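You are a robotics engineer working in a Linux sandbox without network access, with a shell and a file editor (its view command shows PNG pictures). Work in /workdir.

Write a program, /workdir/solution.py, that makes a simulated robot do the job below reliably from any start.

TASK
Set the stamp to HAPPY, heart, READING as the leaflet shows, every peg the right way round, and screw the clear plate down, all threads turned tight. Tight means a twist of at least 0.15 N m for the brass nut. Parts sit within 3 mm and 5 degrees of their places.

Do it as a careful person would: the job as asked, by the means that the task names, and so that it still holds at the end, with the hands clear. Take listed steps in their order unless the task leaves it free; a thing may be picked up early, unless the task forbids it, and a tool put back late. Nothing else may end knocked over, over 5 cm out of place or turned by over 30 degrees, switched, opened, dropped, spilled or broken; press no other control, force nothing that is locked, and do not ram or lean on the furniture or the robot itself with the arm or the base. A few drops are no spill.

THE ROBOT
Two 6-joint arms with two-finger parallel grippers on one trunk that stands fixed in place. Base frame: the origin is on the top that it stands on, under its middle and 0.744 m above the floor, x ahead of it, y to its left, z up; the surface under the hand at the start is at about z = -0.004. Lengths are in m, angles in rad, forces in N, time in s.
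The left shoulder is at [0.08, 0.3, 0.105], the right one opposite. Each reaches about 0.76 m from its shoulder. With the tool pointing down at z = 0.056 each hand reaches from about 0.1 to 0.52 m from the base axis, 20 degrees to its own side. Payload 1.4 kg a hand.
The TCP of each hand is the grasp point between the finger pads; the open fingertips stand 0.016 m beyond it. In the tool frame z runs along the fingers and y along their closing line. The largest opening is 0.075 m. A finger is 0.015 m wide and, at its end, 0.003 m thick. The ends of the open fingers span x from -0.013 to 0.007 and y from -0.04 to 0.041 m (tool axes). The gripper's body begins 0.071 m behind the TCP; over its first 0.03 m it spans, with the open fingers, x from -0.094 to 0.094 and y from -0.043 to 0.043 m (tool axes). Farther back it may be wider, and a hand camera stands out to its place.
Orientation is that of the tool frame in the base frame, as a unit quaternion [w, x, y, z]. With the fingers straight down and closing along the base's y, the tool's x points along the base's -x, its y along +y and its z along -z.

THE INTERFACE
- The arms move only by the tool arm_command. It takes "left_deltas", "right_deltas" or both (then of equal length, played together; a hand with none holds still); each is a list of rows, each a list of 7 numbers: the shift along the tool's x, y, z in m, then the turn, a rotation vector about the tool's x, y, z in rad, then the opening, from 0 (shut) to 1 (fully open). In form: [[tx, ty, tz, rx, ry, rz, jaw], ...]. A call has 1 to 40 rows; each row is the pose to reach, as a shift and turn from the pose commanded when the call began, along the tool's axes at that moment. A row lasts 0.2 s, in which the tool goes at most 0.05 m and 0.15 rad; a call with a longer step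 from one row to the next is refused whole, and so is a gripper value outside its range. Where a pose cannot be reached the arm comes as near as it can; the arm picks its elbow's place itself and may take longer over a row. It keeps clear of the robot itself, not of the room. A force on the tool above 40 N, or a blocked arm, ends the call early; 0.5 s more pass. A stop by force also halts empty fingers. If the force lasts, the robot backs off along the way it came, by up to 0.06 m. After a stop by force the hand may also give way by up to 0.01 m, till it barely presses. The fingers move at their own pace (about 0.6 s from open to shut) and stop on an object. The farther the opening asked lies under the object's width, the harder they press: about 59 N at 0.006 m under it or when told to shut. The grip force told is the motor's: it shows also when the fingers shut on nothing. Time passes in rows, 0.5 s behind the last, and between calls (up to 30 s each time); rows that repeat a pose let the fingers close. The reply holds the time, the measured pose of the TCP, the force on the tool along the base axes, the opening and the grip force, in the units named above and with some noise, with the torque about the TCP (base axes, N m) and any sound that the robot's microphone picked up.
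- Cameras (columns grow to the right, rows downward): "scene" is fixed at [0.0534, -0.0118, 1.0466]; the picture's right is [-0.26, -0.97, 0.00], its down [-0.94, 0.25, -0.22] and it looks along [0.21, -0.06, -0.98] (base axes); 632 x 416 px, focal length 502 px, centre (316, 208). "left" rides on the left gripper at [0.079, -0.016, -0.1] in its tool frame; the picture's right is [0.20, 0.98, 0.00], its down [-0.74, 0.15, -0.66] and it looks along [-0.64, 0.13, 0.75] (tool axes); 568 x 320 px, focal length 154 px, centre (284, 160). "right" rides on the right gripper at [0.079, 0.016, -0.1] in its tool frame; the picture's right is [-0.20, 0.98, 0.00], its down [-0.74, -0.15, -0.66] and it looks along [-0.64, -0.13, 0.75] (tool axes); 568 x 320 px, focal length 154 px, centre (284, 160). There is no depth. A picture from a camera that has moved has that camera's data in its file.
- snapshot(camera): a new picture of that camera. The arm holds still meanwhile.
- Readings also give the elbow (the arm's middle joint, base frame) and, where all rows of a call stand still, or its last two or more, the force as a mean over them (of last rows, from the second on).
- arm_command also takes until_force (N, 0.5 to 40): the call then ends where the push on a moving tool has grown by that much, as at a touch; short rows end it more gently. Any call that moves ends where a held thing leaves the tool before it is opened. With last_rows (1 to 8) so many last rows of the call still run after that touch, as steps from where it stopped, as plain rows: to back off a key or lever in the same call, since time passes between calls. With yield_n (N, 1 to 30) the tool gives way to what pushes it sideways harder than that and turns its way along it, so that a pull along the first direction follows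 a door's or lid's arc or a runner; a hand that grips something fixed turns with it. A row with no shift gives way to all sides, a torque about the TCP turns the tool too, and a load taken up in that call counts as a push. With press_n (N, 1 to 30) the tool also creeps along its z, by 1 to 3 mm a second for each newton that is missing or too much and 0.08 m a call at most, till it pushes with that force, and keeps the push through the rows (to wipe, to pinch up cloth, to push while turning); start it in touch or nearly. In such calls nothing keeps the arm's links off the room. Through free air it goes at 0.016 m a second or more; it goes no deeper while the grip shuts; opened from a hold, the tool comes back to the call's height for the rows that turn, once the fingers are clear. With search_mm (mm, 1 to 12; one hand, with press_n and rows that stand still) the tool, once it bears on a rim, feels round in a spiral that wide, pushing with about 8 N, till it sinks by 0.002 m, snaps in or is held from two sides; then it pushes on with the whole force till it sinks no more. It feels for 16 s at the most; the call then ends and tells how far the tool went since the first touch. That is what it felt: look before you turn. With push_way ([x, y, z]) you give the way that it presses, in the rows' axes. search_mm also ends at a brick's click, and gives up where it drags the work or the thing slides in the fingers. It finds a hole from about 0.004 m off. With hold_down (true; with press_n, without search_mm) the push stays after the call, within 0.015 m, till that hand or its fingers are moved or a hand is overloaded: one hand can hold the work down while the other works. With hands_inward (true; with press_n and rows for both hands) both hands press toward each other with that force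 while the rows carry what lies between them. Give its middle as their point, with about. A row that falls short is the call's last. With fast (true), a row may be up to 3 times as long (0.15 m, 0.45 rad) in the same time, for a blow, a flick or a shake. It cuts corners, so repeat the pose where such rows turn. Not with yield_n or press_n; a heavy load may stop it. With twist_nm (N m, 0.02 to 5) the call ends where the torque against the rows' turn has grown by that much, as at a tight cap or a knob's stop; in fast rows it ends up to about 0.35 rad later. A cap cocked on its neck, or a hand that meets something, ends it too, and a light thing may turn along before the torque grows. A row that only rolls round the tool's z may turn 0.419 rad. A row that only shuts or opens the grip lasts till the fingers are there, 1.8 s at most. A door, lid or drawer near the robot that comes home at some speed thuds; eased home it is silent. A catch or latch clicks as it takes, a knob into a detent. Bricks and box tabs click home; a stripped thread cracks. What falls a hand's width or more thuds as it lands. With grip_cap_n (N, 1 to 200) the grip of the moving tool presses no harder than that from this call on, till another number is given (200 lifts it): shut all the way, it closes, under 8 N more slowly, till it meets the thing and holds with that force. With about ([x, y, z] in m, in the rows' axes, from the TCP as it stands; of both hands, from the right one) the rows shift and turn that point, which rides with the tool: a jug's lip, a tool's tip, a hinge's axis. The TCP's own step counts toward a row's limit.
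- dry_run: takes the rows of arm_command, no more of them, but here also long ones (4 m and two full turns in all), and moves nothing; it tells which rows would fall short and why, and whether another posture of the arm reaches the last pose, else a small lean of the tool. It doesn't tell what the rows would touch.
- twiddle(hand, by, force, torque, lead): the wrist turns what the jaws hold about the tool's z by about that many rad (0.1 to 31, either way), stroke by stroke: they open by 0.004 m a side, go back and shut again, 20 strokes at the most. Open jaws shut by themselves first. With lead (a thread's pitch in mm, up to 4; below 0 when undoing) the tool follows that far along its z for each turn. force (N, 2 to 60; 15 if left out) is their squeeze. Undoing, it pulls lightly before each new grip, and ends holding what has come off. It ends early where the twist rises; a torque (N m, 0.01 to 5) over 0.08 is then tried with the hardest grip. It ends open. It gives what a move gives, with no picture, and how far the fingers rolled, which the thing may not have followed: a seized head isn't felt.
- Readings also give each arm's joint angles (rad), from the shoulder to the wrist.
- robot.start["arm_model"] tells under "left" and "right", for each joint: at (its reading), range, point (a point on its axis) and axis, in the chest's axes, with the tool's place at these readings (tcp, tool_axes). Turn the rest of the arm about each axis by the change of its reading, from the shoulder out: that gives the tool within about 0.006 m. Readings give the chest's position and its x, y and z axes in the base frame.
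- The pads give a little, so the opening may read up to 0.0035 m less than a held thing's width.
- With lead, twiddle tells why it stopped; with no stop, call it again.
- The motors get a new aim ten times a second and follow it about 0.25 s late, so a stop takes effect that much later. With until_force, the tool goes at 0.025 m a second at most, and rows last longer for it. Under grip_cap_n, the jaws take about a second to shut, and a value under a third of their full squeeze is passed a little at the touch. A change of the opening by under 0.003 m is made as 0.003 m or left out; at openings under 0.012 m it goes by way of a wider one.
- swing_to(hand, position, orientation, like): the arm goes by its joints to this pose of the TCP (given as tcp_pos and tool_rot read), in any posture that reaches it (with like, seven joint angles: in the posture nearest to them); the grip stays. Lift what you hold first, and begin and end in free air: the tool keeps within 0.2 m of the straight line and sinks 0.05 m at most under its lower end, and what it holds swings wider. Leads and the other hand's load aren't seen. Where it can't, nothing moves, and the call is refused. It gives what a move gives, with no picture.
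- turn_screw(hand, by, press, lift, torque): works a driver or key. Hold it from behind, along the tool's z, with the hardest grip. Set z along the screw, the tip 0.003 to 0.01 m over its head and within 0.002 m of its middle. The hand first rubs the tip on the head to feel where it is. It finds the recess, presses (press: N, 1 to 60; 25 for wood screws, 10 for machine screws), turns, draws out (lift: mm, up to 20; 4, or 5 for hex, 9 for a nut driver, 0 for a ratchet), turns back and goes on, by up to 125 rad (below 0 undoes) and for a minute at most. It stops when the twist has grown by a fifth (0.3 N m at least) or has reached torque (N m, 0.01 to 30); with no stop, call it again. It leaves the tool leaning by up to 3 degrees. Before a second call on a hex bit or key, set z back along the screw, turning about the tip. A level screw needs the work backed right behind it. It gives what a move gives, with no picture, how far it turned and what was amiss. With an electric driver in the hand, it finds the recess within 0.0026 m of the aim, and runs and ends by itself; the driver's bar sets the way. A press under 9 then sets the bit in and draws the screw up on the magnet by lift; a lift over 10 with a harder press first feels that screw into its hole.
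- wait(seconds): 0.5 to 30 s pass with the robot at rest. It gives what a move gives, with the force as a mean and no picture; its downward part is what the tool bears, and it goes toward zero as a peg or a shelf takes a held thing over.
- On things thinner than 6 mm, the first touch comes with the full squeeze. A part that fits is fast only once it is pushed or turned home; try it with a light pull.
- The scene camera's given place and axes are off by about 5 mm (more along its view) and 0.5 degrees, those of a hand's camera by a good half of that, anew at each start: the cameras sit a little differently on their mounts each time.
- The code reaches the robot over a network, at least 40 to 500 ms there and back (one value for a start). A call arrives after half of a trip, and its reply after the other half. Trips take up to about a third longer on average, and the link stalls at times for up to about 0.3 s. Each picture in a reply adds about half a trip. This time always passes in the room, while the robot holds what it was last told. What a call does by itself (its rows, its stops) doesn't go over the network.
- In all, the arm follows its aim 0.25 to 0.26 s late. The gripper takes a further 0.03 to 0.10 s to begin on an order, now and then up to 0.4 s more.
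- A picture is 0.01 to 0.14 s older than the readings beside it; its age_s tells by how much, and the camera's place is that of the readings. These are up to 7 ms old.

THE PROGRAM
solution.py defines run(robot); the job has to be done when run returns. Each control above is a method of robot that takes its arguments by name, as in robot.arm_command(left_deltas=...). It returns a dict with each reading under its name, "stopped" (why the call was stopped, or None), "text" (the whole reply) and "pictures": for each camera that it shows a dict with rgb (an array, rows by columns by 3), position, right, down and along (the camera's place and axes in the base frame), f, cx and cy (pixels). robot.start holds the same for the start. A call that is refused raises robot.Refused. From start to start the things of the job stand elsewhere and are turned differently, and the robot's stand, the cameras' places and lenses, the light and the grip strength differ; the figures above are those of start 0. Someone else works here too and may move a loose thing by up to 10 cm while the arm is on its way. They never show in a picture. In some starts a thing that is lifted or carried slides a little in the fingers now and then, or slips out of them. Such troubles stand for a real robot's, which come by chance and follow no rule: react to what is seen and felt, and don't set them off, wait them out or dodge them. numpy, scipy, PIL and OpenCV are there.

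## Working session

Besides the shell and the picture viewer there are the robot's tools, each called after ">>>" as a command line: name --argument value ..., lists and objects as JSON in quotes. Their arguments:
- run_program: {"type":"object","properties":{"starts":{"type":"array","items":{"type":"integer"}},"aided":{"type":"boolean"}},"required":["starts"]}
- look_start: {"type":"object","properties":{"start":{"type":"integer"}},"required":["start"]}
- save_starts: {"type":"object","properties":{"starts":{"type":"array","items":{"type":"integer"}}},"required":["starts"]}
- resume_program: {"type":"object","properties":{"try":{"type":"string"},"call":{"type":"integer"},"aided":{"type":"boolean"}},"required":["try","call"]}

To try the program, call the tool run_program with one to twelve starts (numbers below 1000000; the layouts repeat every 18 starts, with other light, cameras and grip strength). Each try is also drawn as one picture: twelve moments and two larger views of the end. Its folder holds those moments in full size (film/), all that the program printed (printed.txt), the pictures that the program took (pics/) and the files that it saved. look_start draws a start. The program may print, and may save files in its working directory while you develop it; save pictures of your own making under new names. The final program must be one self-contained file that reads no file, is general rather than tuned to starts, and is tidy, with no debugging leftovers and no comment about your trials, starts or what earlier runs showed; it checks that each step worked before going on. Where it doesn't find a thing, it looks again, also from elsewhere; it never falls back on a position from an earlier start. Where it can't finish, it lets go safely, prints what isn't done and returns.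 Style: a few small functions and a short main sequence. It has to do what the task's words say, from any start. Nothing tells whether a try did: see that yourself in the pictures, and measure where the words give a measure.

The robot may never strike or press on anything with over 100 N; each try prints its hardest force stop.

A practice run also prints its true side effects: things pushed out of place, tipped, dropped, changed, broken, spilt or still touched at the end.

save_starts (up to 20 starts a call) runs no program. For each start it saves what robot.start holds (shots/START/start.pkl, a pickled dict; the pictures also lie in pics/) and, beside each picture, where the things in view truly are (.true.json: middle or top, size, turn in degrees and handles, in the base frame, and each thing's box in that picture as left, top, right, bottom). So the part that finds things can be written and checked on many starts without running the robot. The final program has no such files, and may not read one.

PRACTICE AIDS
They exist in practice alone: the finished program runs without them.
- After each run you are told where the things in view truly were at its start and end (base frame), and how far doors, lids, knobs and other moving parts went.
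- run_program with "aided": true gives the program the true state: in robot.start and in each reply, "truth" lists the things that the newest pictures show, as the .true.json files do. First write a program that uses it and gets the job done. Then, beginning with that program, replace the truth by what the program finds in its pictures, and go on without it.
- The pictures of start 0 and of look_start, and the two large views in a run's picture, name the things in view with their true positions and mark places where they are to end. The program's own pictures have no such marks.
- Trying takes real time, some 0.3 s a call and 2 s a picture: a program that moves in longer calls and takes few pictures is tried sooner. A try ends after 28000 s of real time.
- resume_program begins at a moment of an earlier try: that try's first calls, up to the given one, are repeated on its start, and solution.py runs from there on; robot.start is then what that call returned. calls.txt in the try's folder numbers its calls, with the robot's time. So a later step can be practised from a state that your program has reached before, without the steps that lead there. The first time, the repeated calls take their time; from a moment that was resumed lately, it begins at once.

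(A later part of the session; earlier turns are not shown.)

View /workdir/v/a.png

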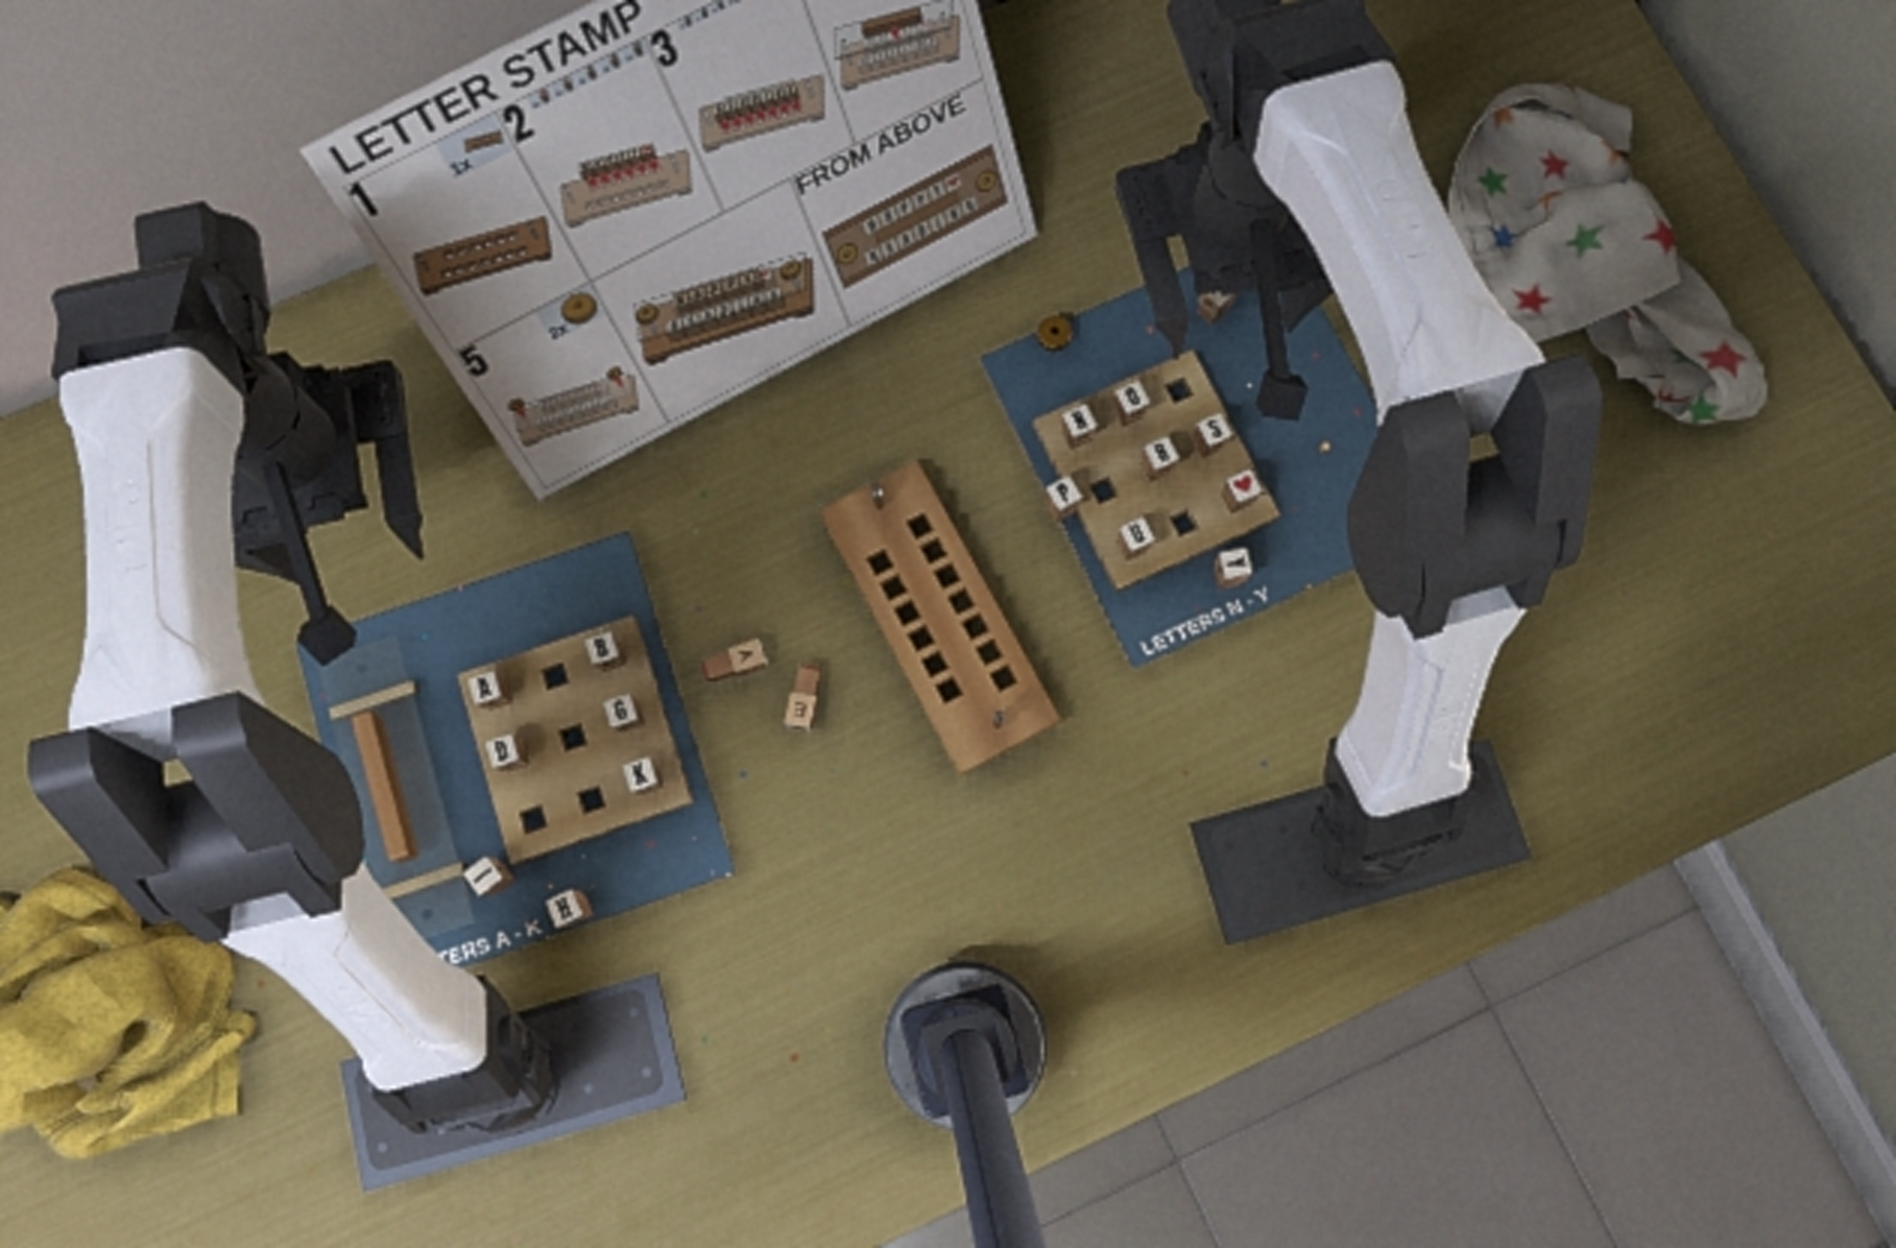

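View /workdir/v/b.png

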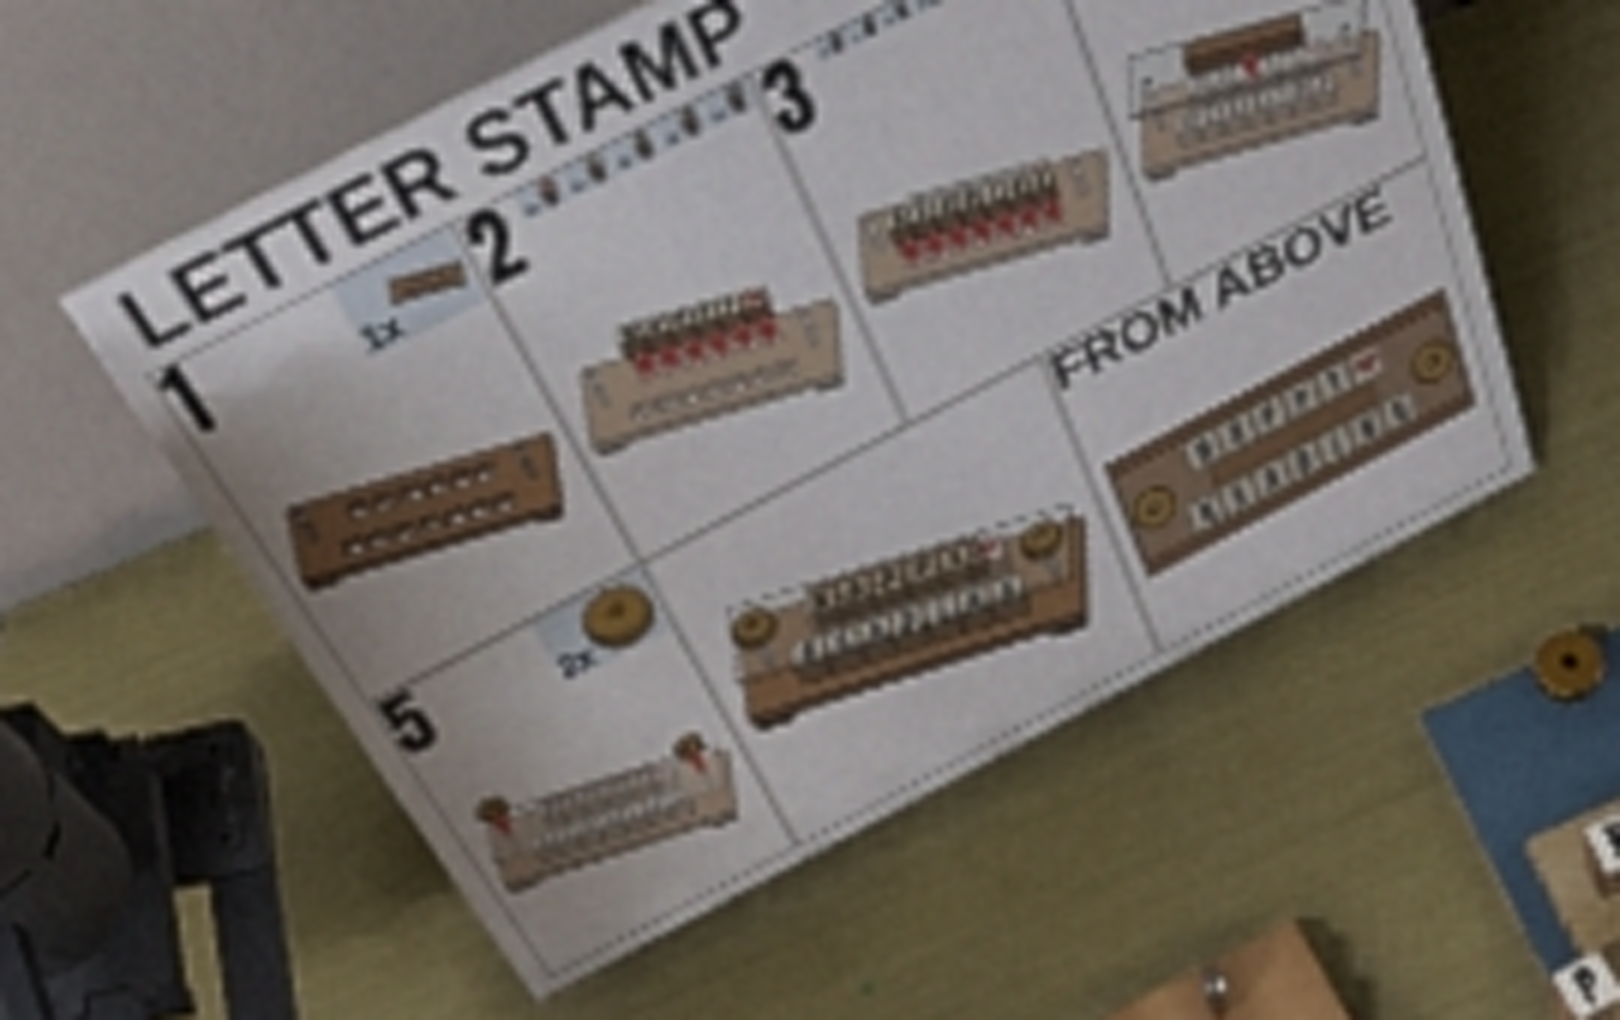

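View /workdir/v/m0.png

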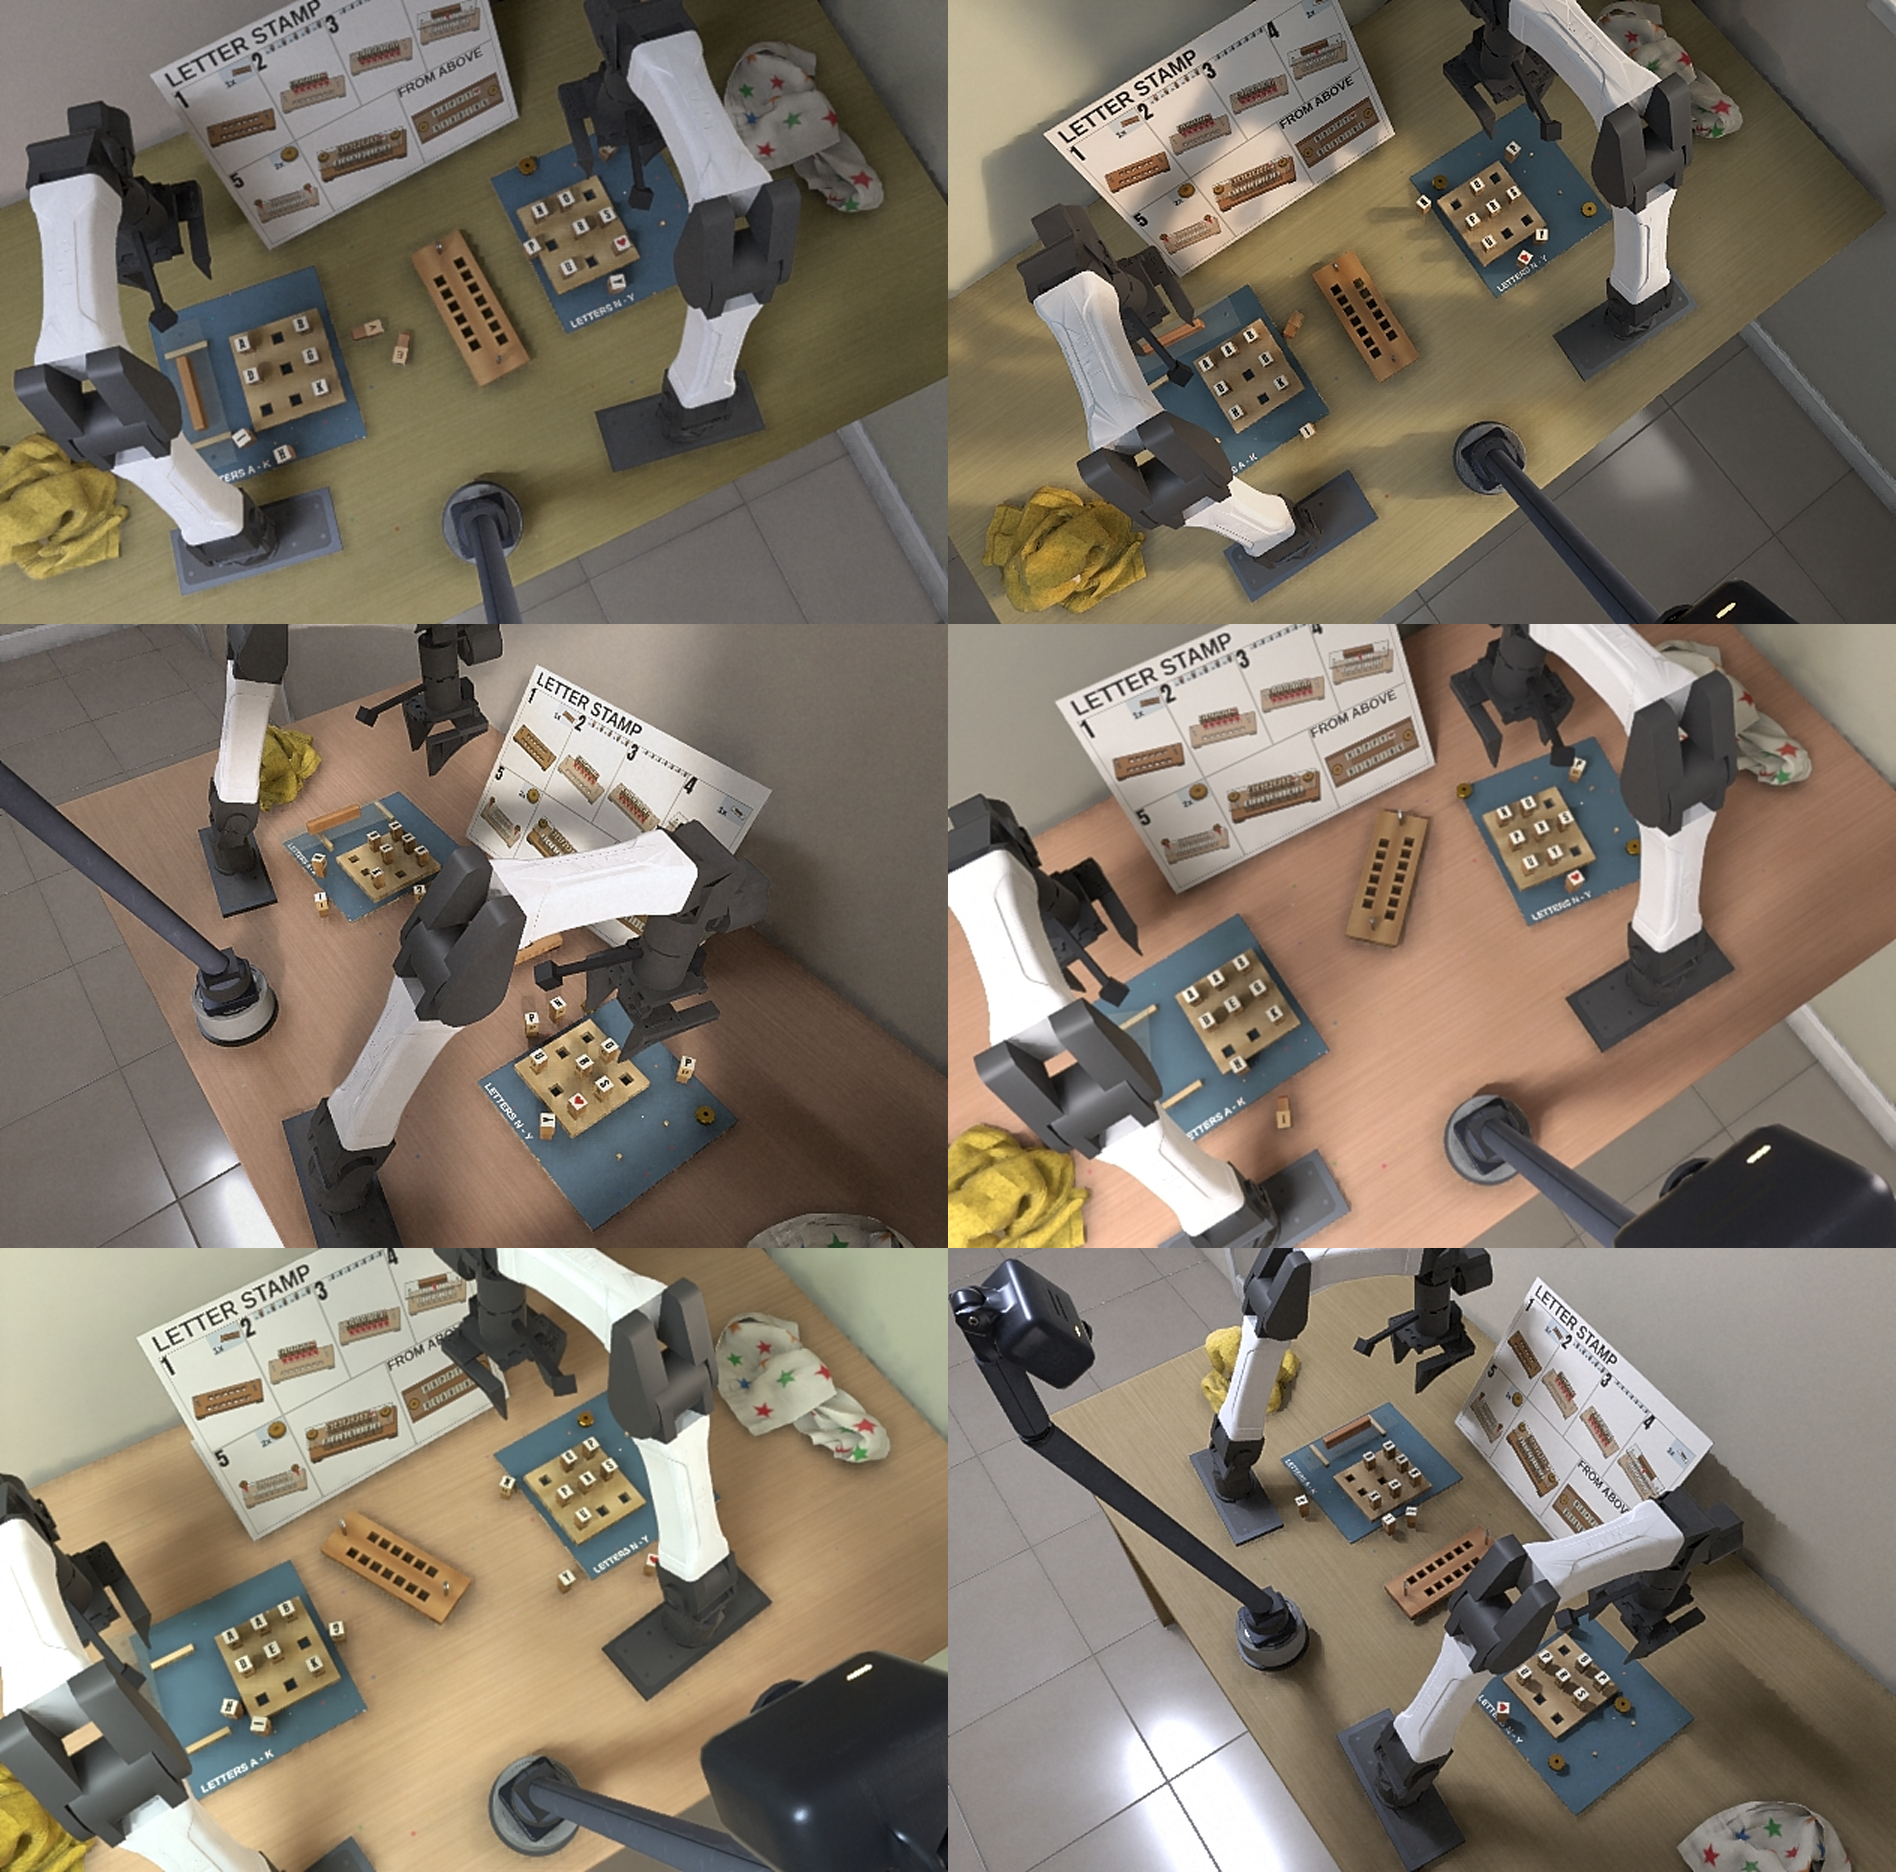

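View /workdir/v/m1.png

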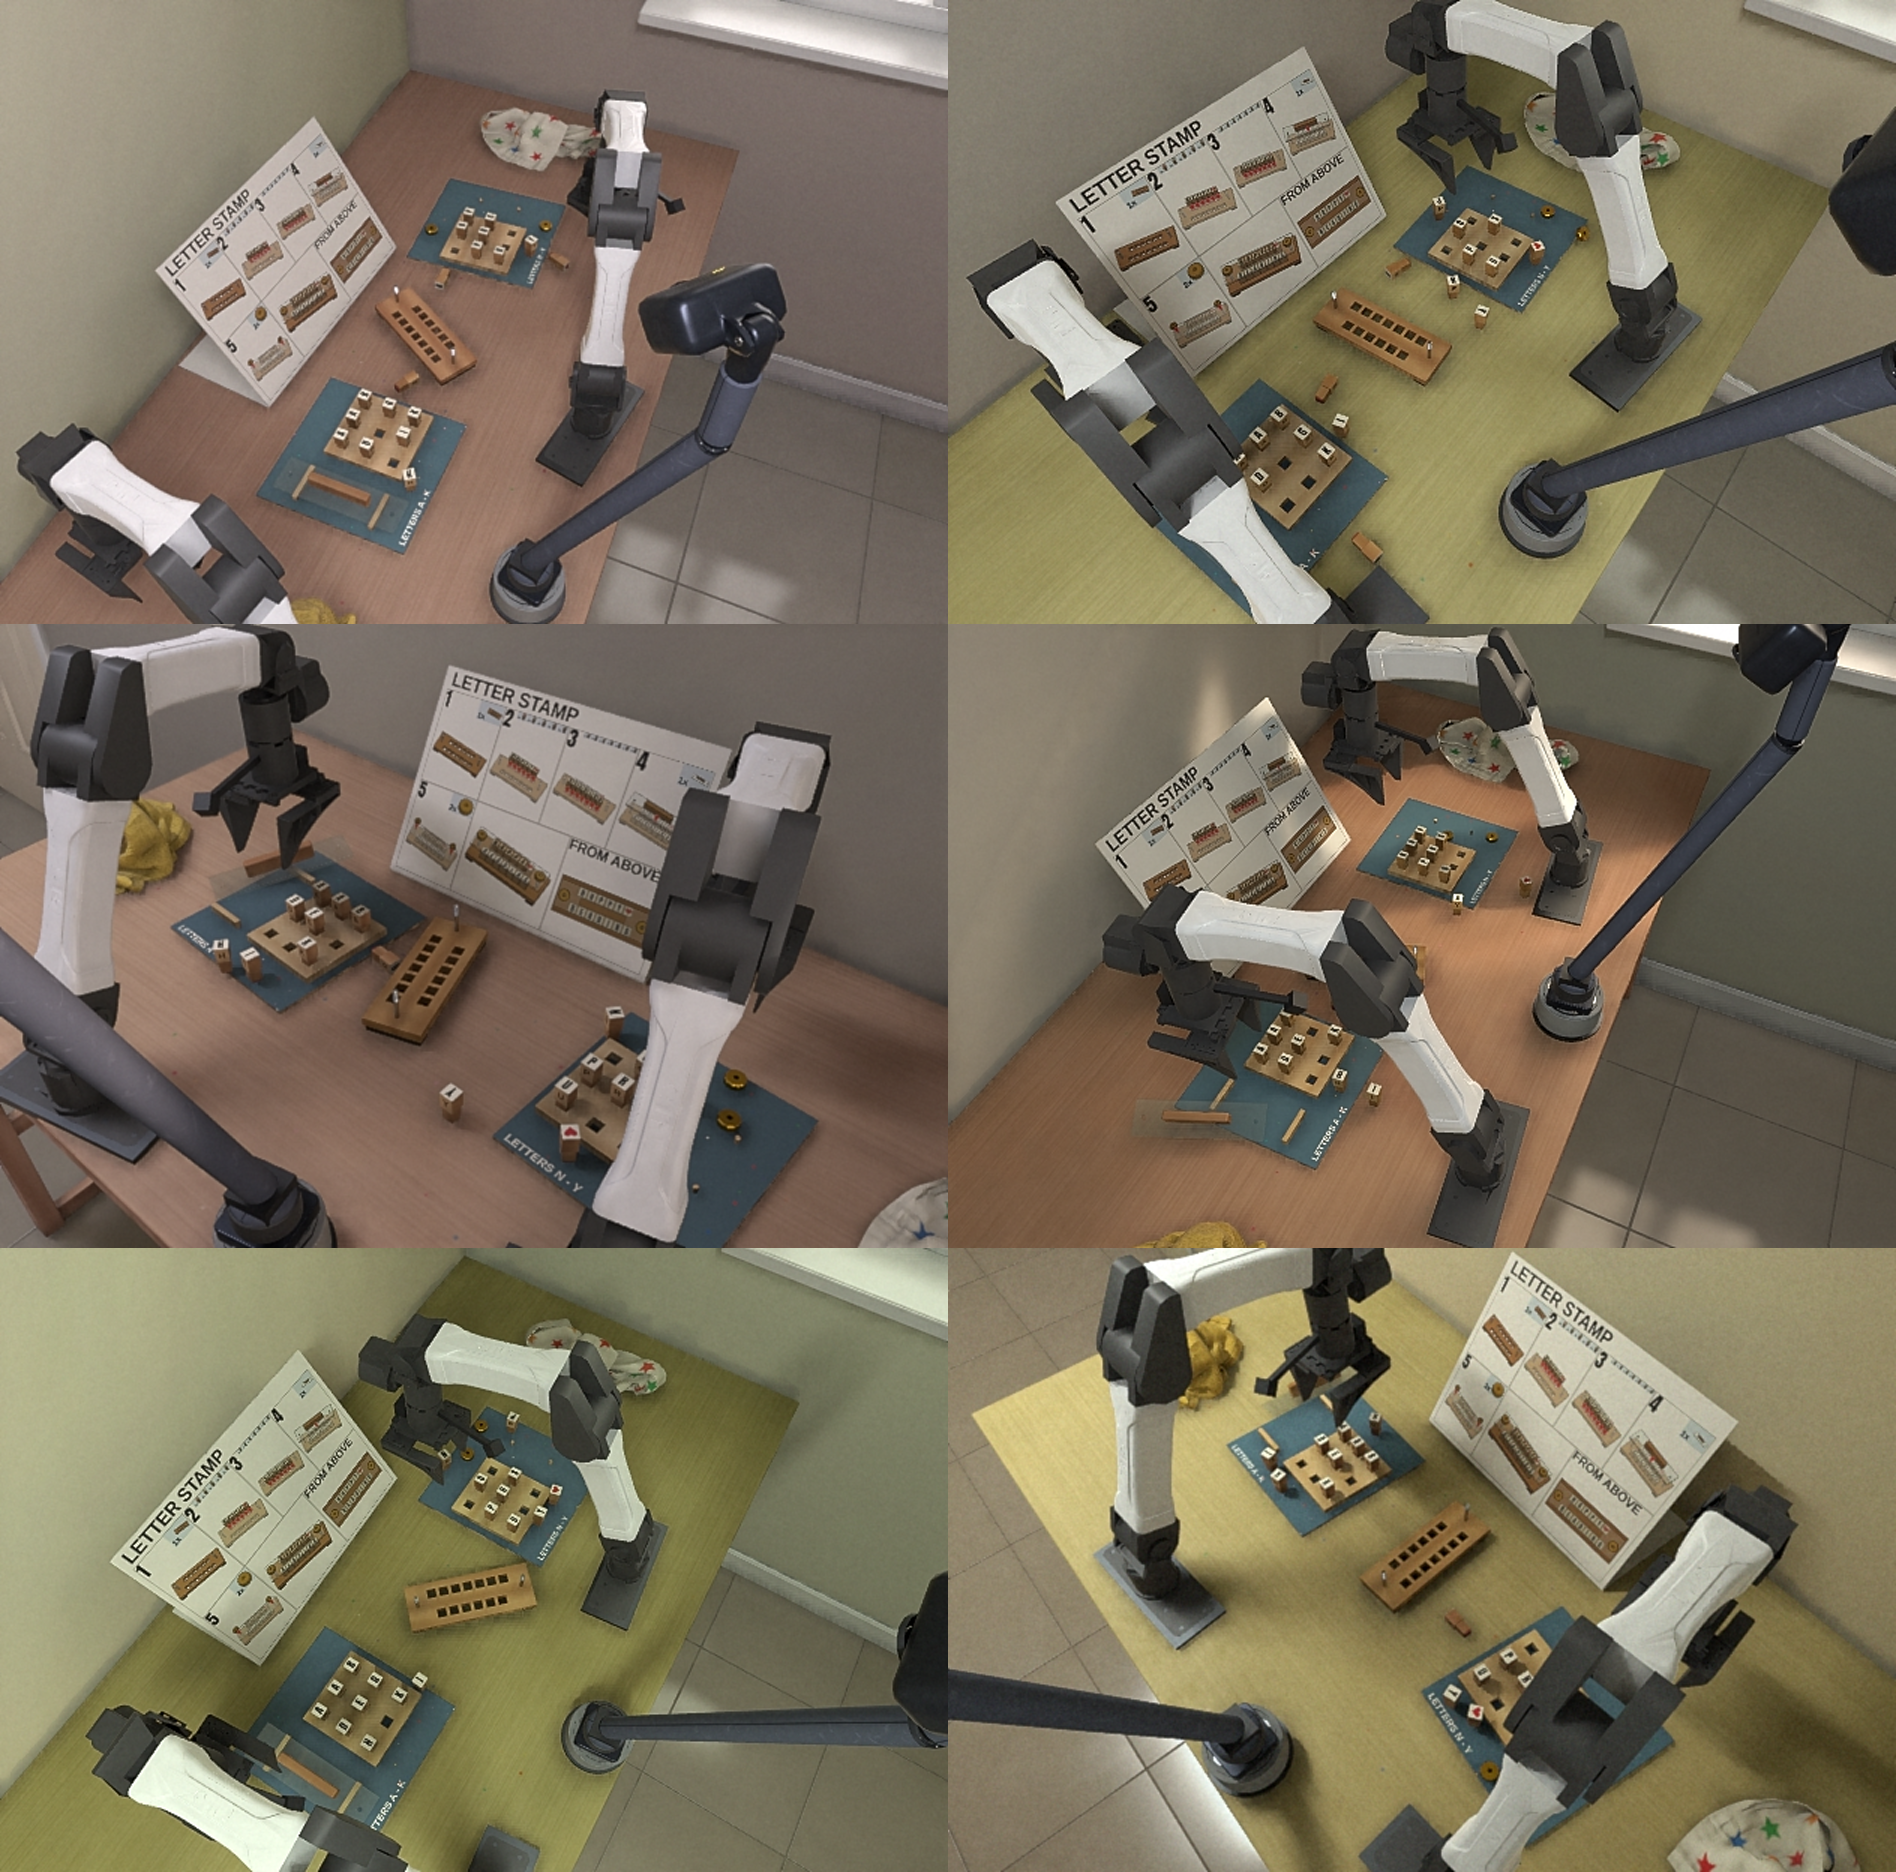

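View /workdir/v/m2.png

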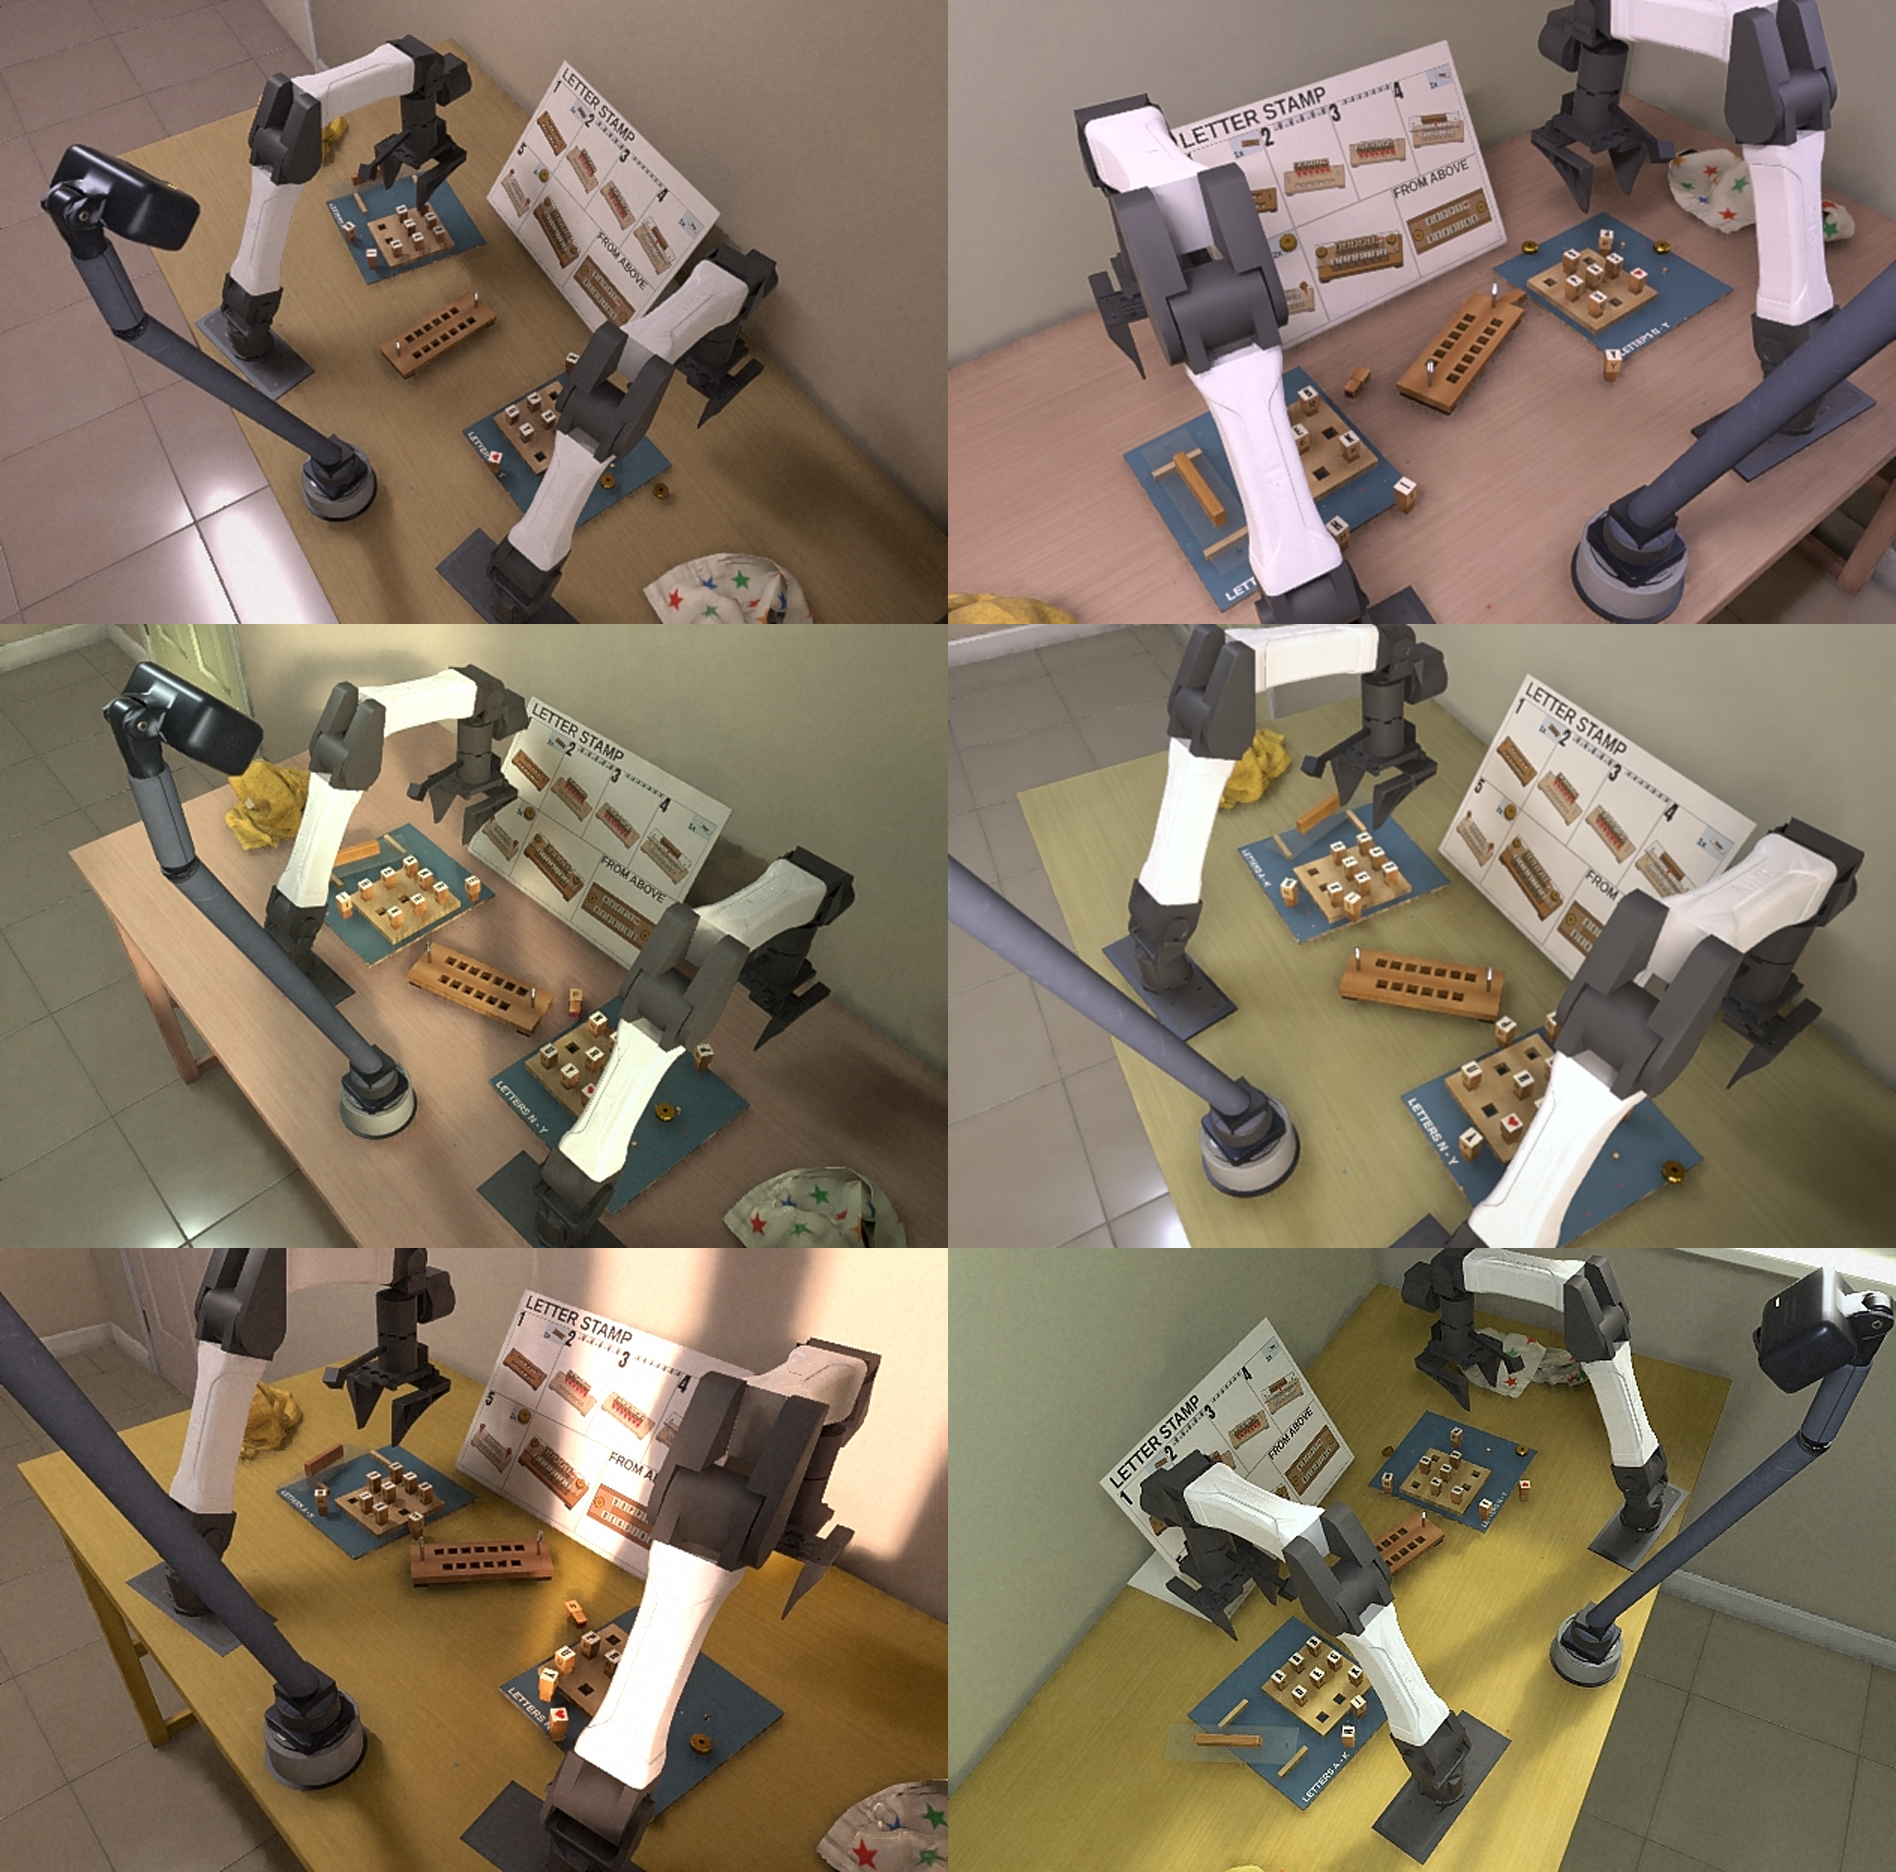

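```bash
cd /workdir; python3 -c "
import json,pickle,numpy as np
for i in range(18):
    T={}
    for c in ('scene','left','right'):
        for t in json.load(open(f'shots/{i}/pics/000_{c}.true.json'))['things']:
            T[(t['name'],tuple(t['centre']))]=t
    d=pickle.load(open(f'shots/{i}/start.pkl','rb'))
    p=d['pictures']
    print('==',i,p['scene']['position'],p['scene']['f'],p['left']['f'],p['right']['f'],len(T))
    s=''
    for t in T.values():
        if 'peg' not in t['name']: print('  ',t['name'],t['centre'],t['size'],t['yaw'],t['tilt'],t['foot_top_z'])
        elif t['tilt']>5: s+=' LY %s %s %d %d;'%(t['name'][-5],t['centre'],t['yaw'],t['tilt'])
        else: z=(t['size'],t['foot_top_z'])
    print('  ',z,s)
"
```

```text
== 0 [ 0.0534 -0.0118  1.0466] 501.9 153.6 153.6 16
   stamp holder [0.287, -0.06, 0.029] [0.214, 0.079, 0.067] 13.0 0 [-0.004, 0.062]
   press plate [0.268, 0.332, 0.03] [0.209, 0.058, 0.031] 4.0 0 [0.014, 0.046]
   brass nut [0.469, -0.199, 0.009] [0.026, 0.026, 0.015] 0.0 0 [0.002, 0.016]
   ([0.018, 0.018, 0.044], [0.002, 0.046])  LY a [0.295, 0.087, 0.005] -176 90; LY e [0.257, 0.045, 0.005] -117 90;
== 1 [0.078  0.066  1.0503] 452.5 153.6 153.6 16
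   stamp holder [0.286, 0.042, 0.025] [0.202, 0.075, 0.063] 180.0 0 [-0.007, 0.056]
   press plate [0.418, 0.31, 0.014] [0.198, 0.055, 0.029] -95.0 0 [-0.001, 0.028]
   brass nut [0.238, -0.352, 0.006] [0.025, 0.025, 0.014] -119.0 0 [-0.001, 0.013]
   ([0.017, 0.017, 0.041], [-0.001, 0.04])  LY e [0.336, 0.145, 0.002] 113 90;
== 2 [ 0.0654 -0.6637  0.8251] 483.6 153.6 153.6 16
   stamp holder [0.368, -0.048, 0.022] [0.197, 0.073, 0.061] -174.0 0 [-0.008, 0.053]
   press plate [0.234, 0.31, 0.023] [0.193, 0.053, 0.029] -172.0 0 [0.009, 0.037]
   brass nut [0.495, -0.395, 0.004] [0.024, 0.024, 0.013] -164.0 0 [-0.003, 0.011]
   ([0.017, 0.017, 0.04], [-0.003, 0.037]) 
== 3 [-0.0371  0.1149  1.0151] 520.4 153.6 153.6 16
   stamp holder [0.373, -0.073, 0.023] [0.195, 0.072, 0.061] -44.0 0 [-0.007, 0.054]
   press plate [0.291, 0.354, 0.017] [0.191, 0.053, 0.028] -23.0 6 [-0.007, 0.041]
   brass nut [0.231, -0.395, 0.005] [0.024, 0.024, 0.013] 158.0 0 [-0.001, 0.012]
   ([0.017, 0.017, 0.04], [-0.001, 0.038])  LY i [0.162, 0.203, 0.001] 66 90;
== 4 [-0.0823  0.1525  1.0003] 556.0 153.6 153.6 16
   stamp holder [0.348, -0.043, 0.024] [0.192, 0.071, 0.06] -160.0 0 [-0.006, 0.054]
   press plate [0.389, 0.313, 0.012] [0.188, 0.052, 0.028] -14.0 6 [-0.006, 0.029]
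   brass nut [0.375, -0.392, 0.006] [0.023, 0.023, 0.013] -98.0 0 [0.0, 0.013]
   ([0.016, 0.016, 0.039], [-0.006, 0.033]) 
== 5 [-0.1071 -0.6628  1.163 ] 571.5 153.6 153.6 16
   stamp holder [0.291, -0.028, 0.022] [0.195, 0.072, 0.061] -172.0 0 [-0.009, 0.052]
   press plate [0.277, 0.3, 0.023] [0.191, 0.053, 0.028] 7.0 0 [0.008, 0.037]
   brass nut [0.266, -0.378, 0.004] [0.024, 0.024, 0.013] -136.0 0 [-0.003, 0.01]
   brass nut [0.399, -0.353, 0.004] [0.024, 0.024, 0.013] -95.0 0 [-0.003, 0.01]
   ([0.017, 0.017, 0.04], [-0.003, 0.037]) 
== 6 [-0.2102  0.457   1.2016] 571.5 153.6 153.6 16
   stamp holder [0.394, -0.293, 0.026] [0.209, 0.077, 0.065] 160.0 0 [-0.007, 0.058]
   press plate [0.313, 0.038, 0.027] [0.205, 0.057, 0.03] 11.0 0 [0.011, 0.042]
   brass nut [0.538, -0.515, 0.006] [0.025, 0.025, 0.014] -122.0 0 [-0.001, 0.013]
   ([0.018, 0.018, 0.043], [-0.001, 0.042])  LY e [0.36, -0.194, 0.002] 72 90; LY n [0.447, -0.427, 0.002] 103 90; LY t [0.289, -0.587, 0.002] 172 90;
== 7 [-0.1112  0.3177  0.8718] 463.8 153.6 153.6 16
   stamp holder [0.341, -0.043, 0.024] [0.2, 0.074, 0.062] 12.0 0 [-0.008, 0.055]
   press plate [0.275, 0.305, 0.024] [0.196, 0.054, 0.029] 6.0 0 [0.01, 0.039]
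   brass nut [0.25, -0.415, 0.002] [0.024, 0.024, 0.014] -164.0 41 [-0.011, 0.016]
   ([0.017, 0.017, 0.041], [-0.002, 0.039])  LY e [0.332, 0.075, 0.001] -81 90; LY h [0.127, 0.186, 0.001] 177 90; LY n [0.417, -0.152, 0.001] -108 90;
== 8 [-0.312  -0.3574  0.7419] 571.5 153.6 153.6 16
   stamp holder [0.386, 0.05, 0.024] [0.208, 0.077, 0.065] -177.0 0 [-0.008, 0.056]
   press plate [0.492, 0.35, 0.024] [0.204, 0.056, 0.03] -39.0 6 [-0.002, 0.05]
   brass nut [0.327, -0.341, 0.005] [0.025, 0.025, 0.014] -10.0 0 [-0.002, 0.012]
   ([0.018, 0.018, 0.042], [-0.002, 0.04])  LY g [0.396, 0.118, 0.0] 71 90;
== 9 [-0.017   0.8369  1.0822] 571.5 153.6 153.6 16
   stamp holder [0.332, 0.012, 0.025] [0.192, 0.071, 0.06] 15.0 0 [-0.005, 0.054]
   press plate [0.453, 0.36, 0.019] [0.188, 0.052, 0.028] -165.0 19 [-0.005, 0.044]
   brass nut [0.296, -0.323, 0.007] [0.023, 0.023, 0.013] -82.0 0 [0.0, 0.013]
   ([0.016, 0.016, 0.039], [-0.005, 0.034])  LY g [0.351, 0.093, 0.003] -170 90;
== 10 [0.1096 0.2115 1.0138] 416.9 153.6 153.6 16
   stamp holder [0.282, -0.124, 0.025] [0.217, 0.08, 0.068] 38.0 0 [-0.008, 0.059]
   press plate [0.374, 0.245, 0.026] [0.213, 0.059, 0.032] -6.0 0 [0.011, 0.042]
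   brass nut [0.417, -0.455, 0.005] [0.026, 0.026, 0.015] -92.0 0 [-0.002, 0.013]
   ([0.018, 0.018, 0.044], [-0.002, 0.042]) 
== 11 [-0.0215 -0.329   0.8866] 456.1 153.6 153.6 16
   stamp holder [0.371, 0.048, 0.025] [0.202, 0.074, 0.063] -1.0 0 [-0.007, 0.056]
   press plate [0.482, 0.435, 0.016] [0.198, 0.055, 0.029] -11.0 20 [-0.007, 0.039]
   brass nut [0.199, -0.234, 0.006] [0.024, 0.024, 0.014] -22.0 0 [-0.001, 0.013]
   ([0.017, 0.017, 0.041], [-0.001, 0.04])  LY n [0.323, -0.064, 0.002] -105 90;
== 12 [-0.2682 -0.5364  1.1544] 571.5 153.6 153.6 16
   stamp holder [0.292, 0.098, 0.026] [0.193, 0.071, 0.06] -6.0 0 [-0.004, 0.056]
   press plate [0.464, 0.46, 0.013] [0.189, 0.052, 0.028] 161.0 8 [-0.004, 0.03]
   brass nut [0.331, -0.338, 0.002] [0.023, 0.023, 0.013] 4.0 0 [-0.004, 0.009]
   ([0.016, 0.016, 0.039], [0.001, 0.04]) 
== 13 [-0.2894  0.406   0.749 ] 561.4 153.6 153.6 16
   stamp holder [0.347, -0.036, 0.026] [0.2, 0.074, 0.062] -62.0 0 [-0.005, 0.057]
   press plate [0.299, 0.327, 0.027] [0.197, 0.055, 0.029] 6.0 0 [0.012, 0.041]
   brass nut [0.371, -0.398, 0.007] [0.024, 0.024, 0.014] 2.0 0 [0.0, 0.014]
   ([0.017, 0.017, 0.041], [0.0, 0.041])  LY g [0.369, 0.105, 0.003] 113 90; LY n [0.395, -0.151, 0.003] -71 90;
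== 14 [-0.3526 -0.5863  1.0431] 571.5 153.6 153.6 16
   stamp holder [0.245, 0.055, 0.032] [0.222, 0.082, 0.069] 108.0 0 [-0.002, 0.067]
   press plate [0.271, 0.426, 0.033] [0.217, 0.06, 0.032] -17.0 0 [0.017, 0.049]
   brass nut [0.281, -0.286, 0.012] [0.027, 0.027, 0.015] -5.0 0 [0.004, 0.019]
   ([0.019, 0.019, 0.045], [0.004, 0.049])  LY p [0.335, -0.065, 0.007] -50 90;
== 15 [-0.1586 -0.476   0.8142] 533.5 153.6 153.6 16
   stamp holder [0.306, 0.052, 0.027] [0.211, 0.078, 0.066] 126.0 0 [-0.006, 0.06]
   press plate [0.415, 0.425, 0.028] [0.207, 0.057, 0.031] 12.0 0 [0.013, 0.044]
   brass nut [0.329, -0.336, 0.008] [0.026, 0.026, 0.014] 145.0 0 [0.001, 0.015]
   ([0.018, 0.018, 0.043], [0.001, 0.044]) 
== 16 [-0.2851 -0.4478  0.6761] 500.7 153.6 153.6 16
   stamp holder [0.349, 0.054, 0.03] [0.194, 0.071, 0.06] 135.0 0 [0.0, 0.06]
   press plate [0.374, 0.4, 0.028] [0.19, 0.053, 0.028] 14.0 9 [0.0, 0.056]
   brass nut [0.258, -0.323, 0.012] [0.023, 0.023, 0.013] 78.0 0 [0.005, 0.019]
   ([0.016, 0.016, 0.039], [0.005, 0.045])  LY n [0.347, -0.105, 0.008] -31 90;
== 17 [-0.2     0.712   1.1321] 571.5 153.6 153.6 16
   stamp holder [0.361, 0.027, 0.027] [0.194, 0.071, 0.06] -101.0 0 [-0.003, 0.057]
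   press plate [0.334, 0.435, 0.025] [0.19, 0.053, 0.028] 31.0 13 [-0.003, 0.053]
   brass nut [0.511, -0.169, 0.006] [0.023, 0.023, 0.013] -158.0 38 [-0.008, 0.02]
   ([0.016, 0.016, 0.039], [-0.003, 0.036]) 
```

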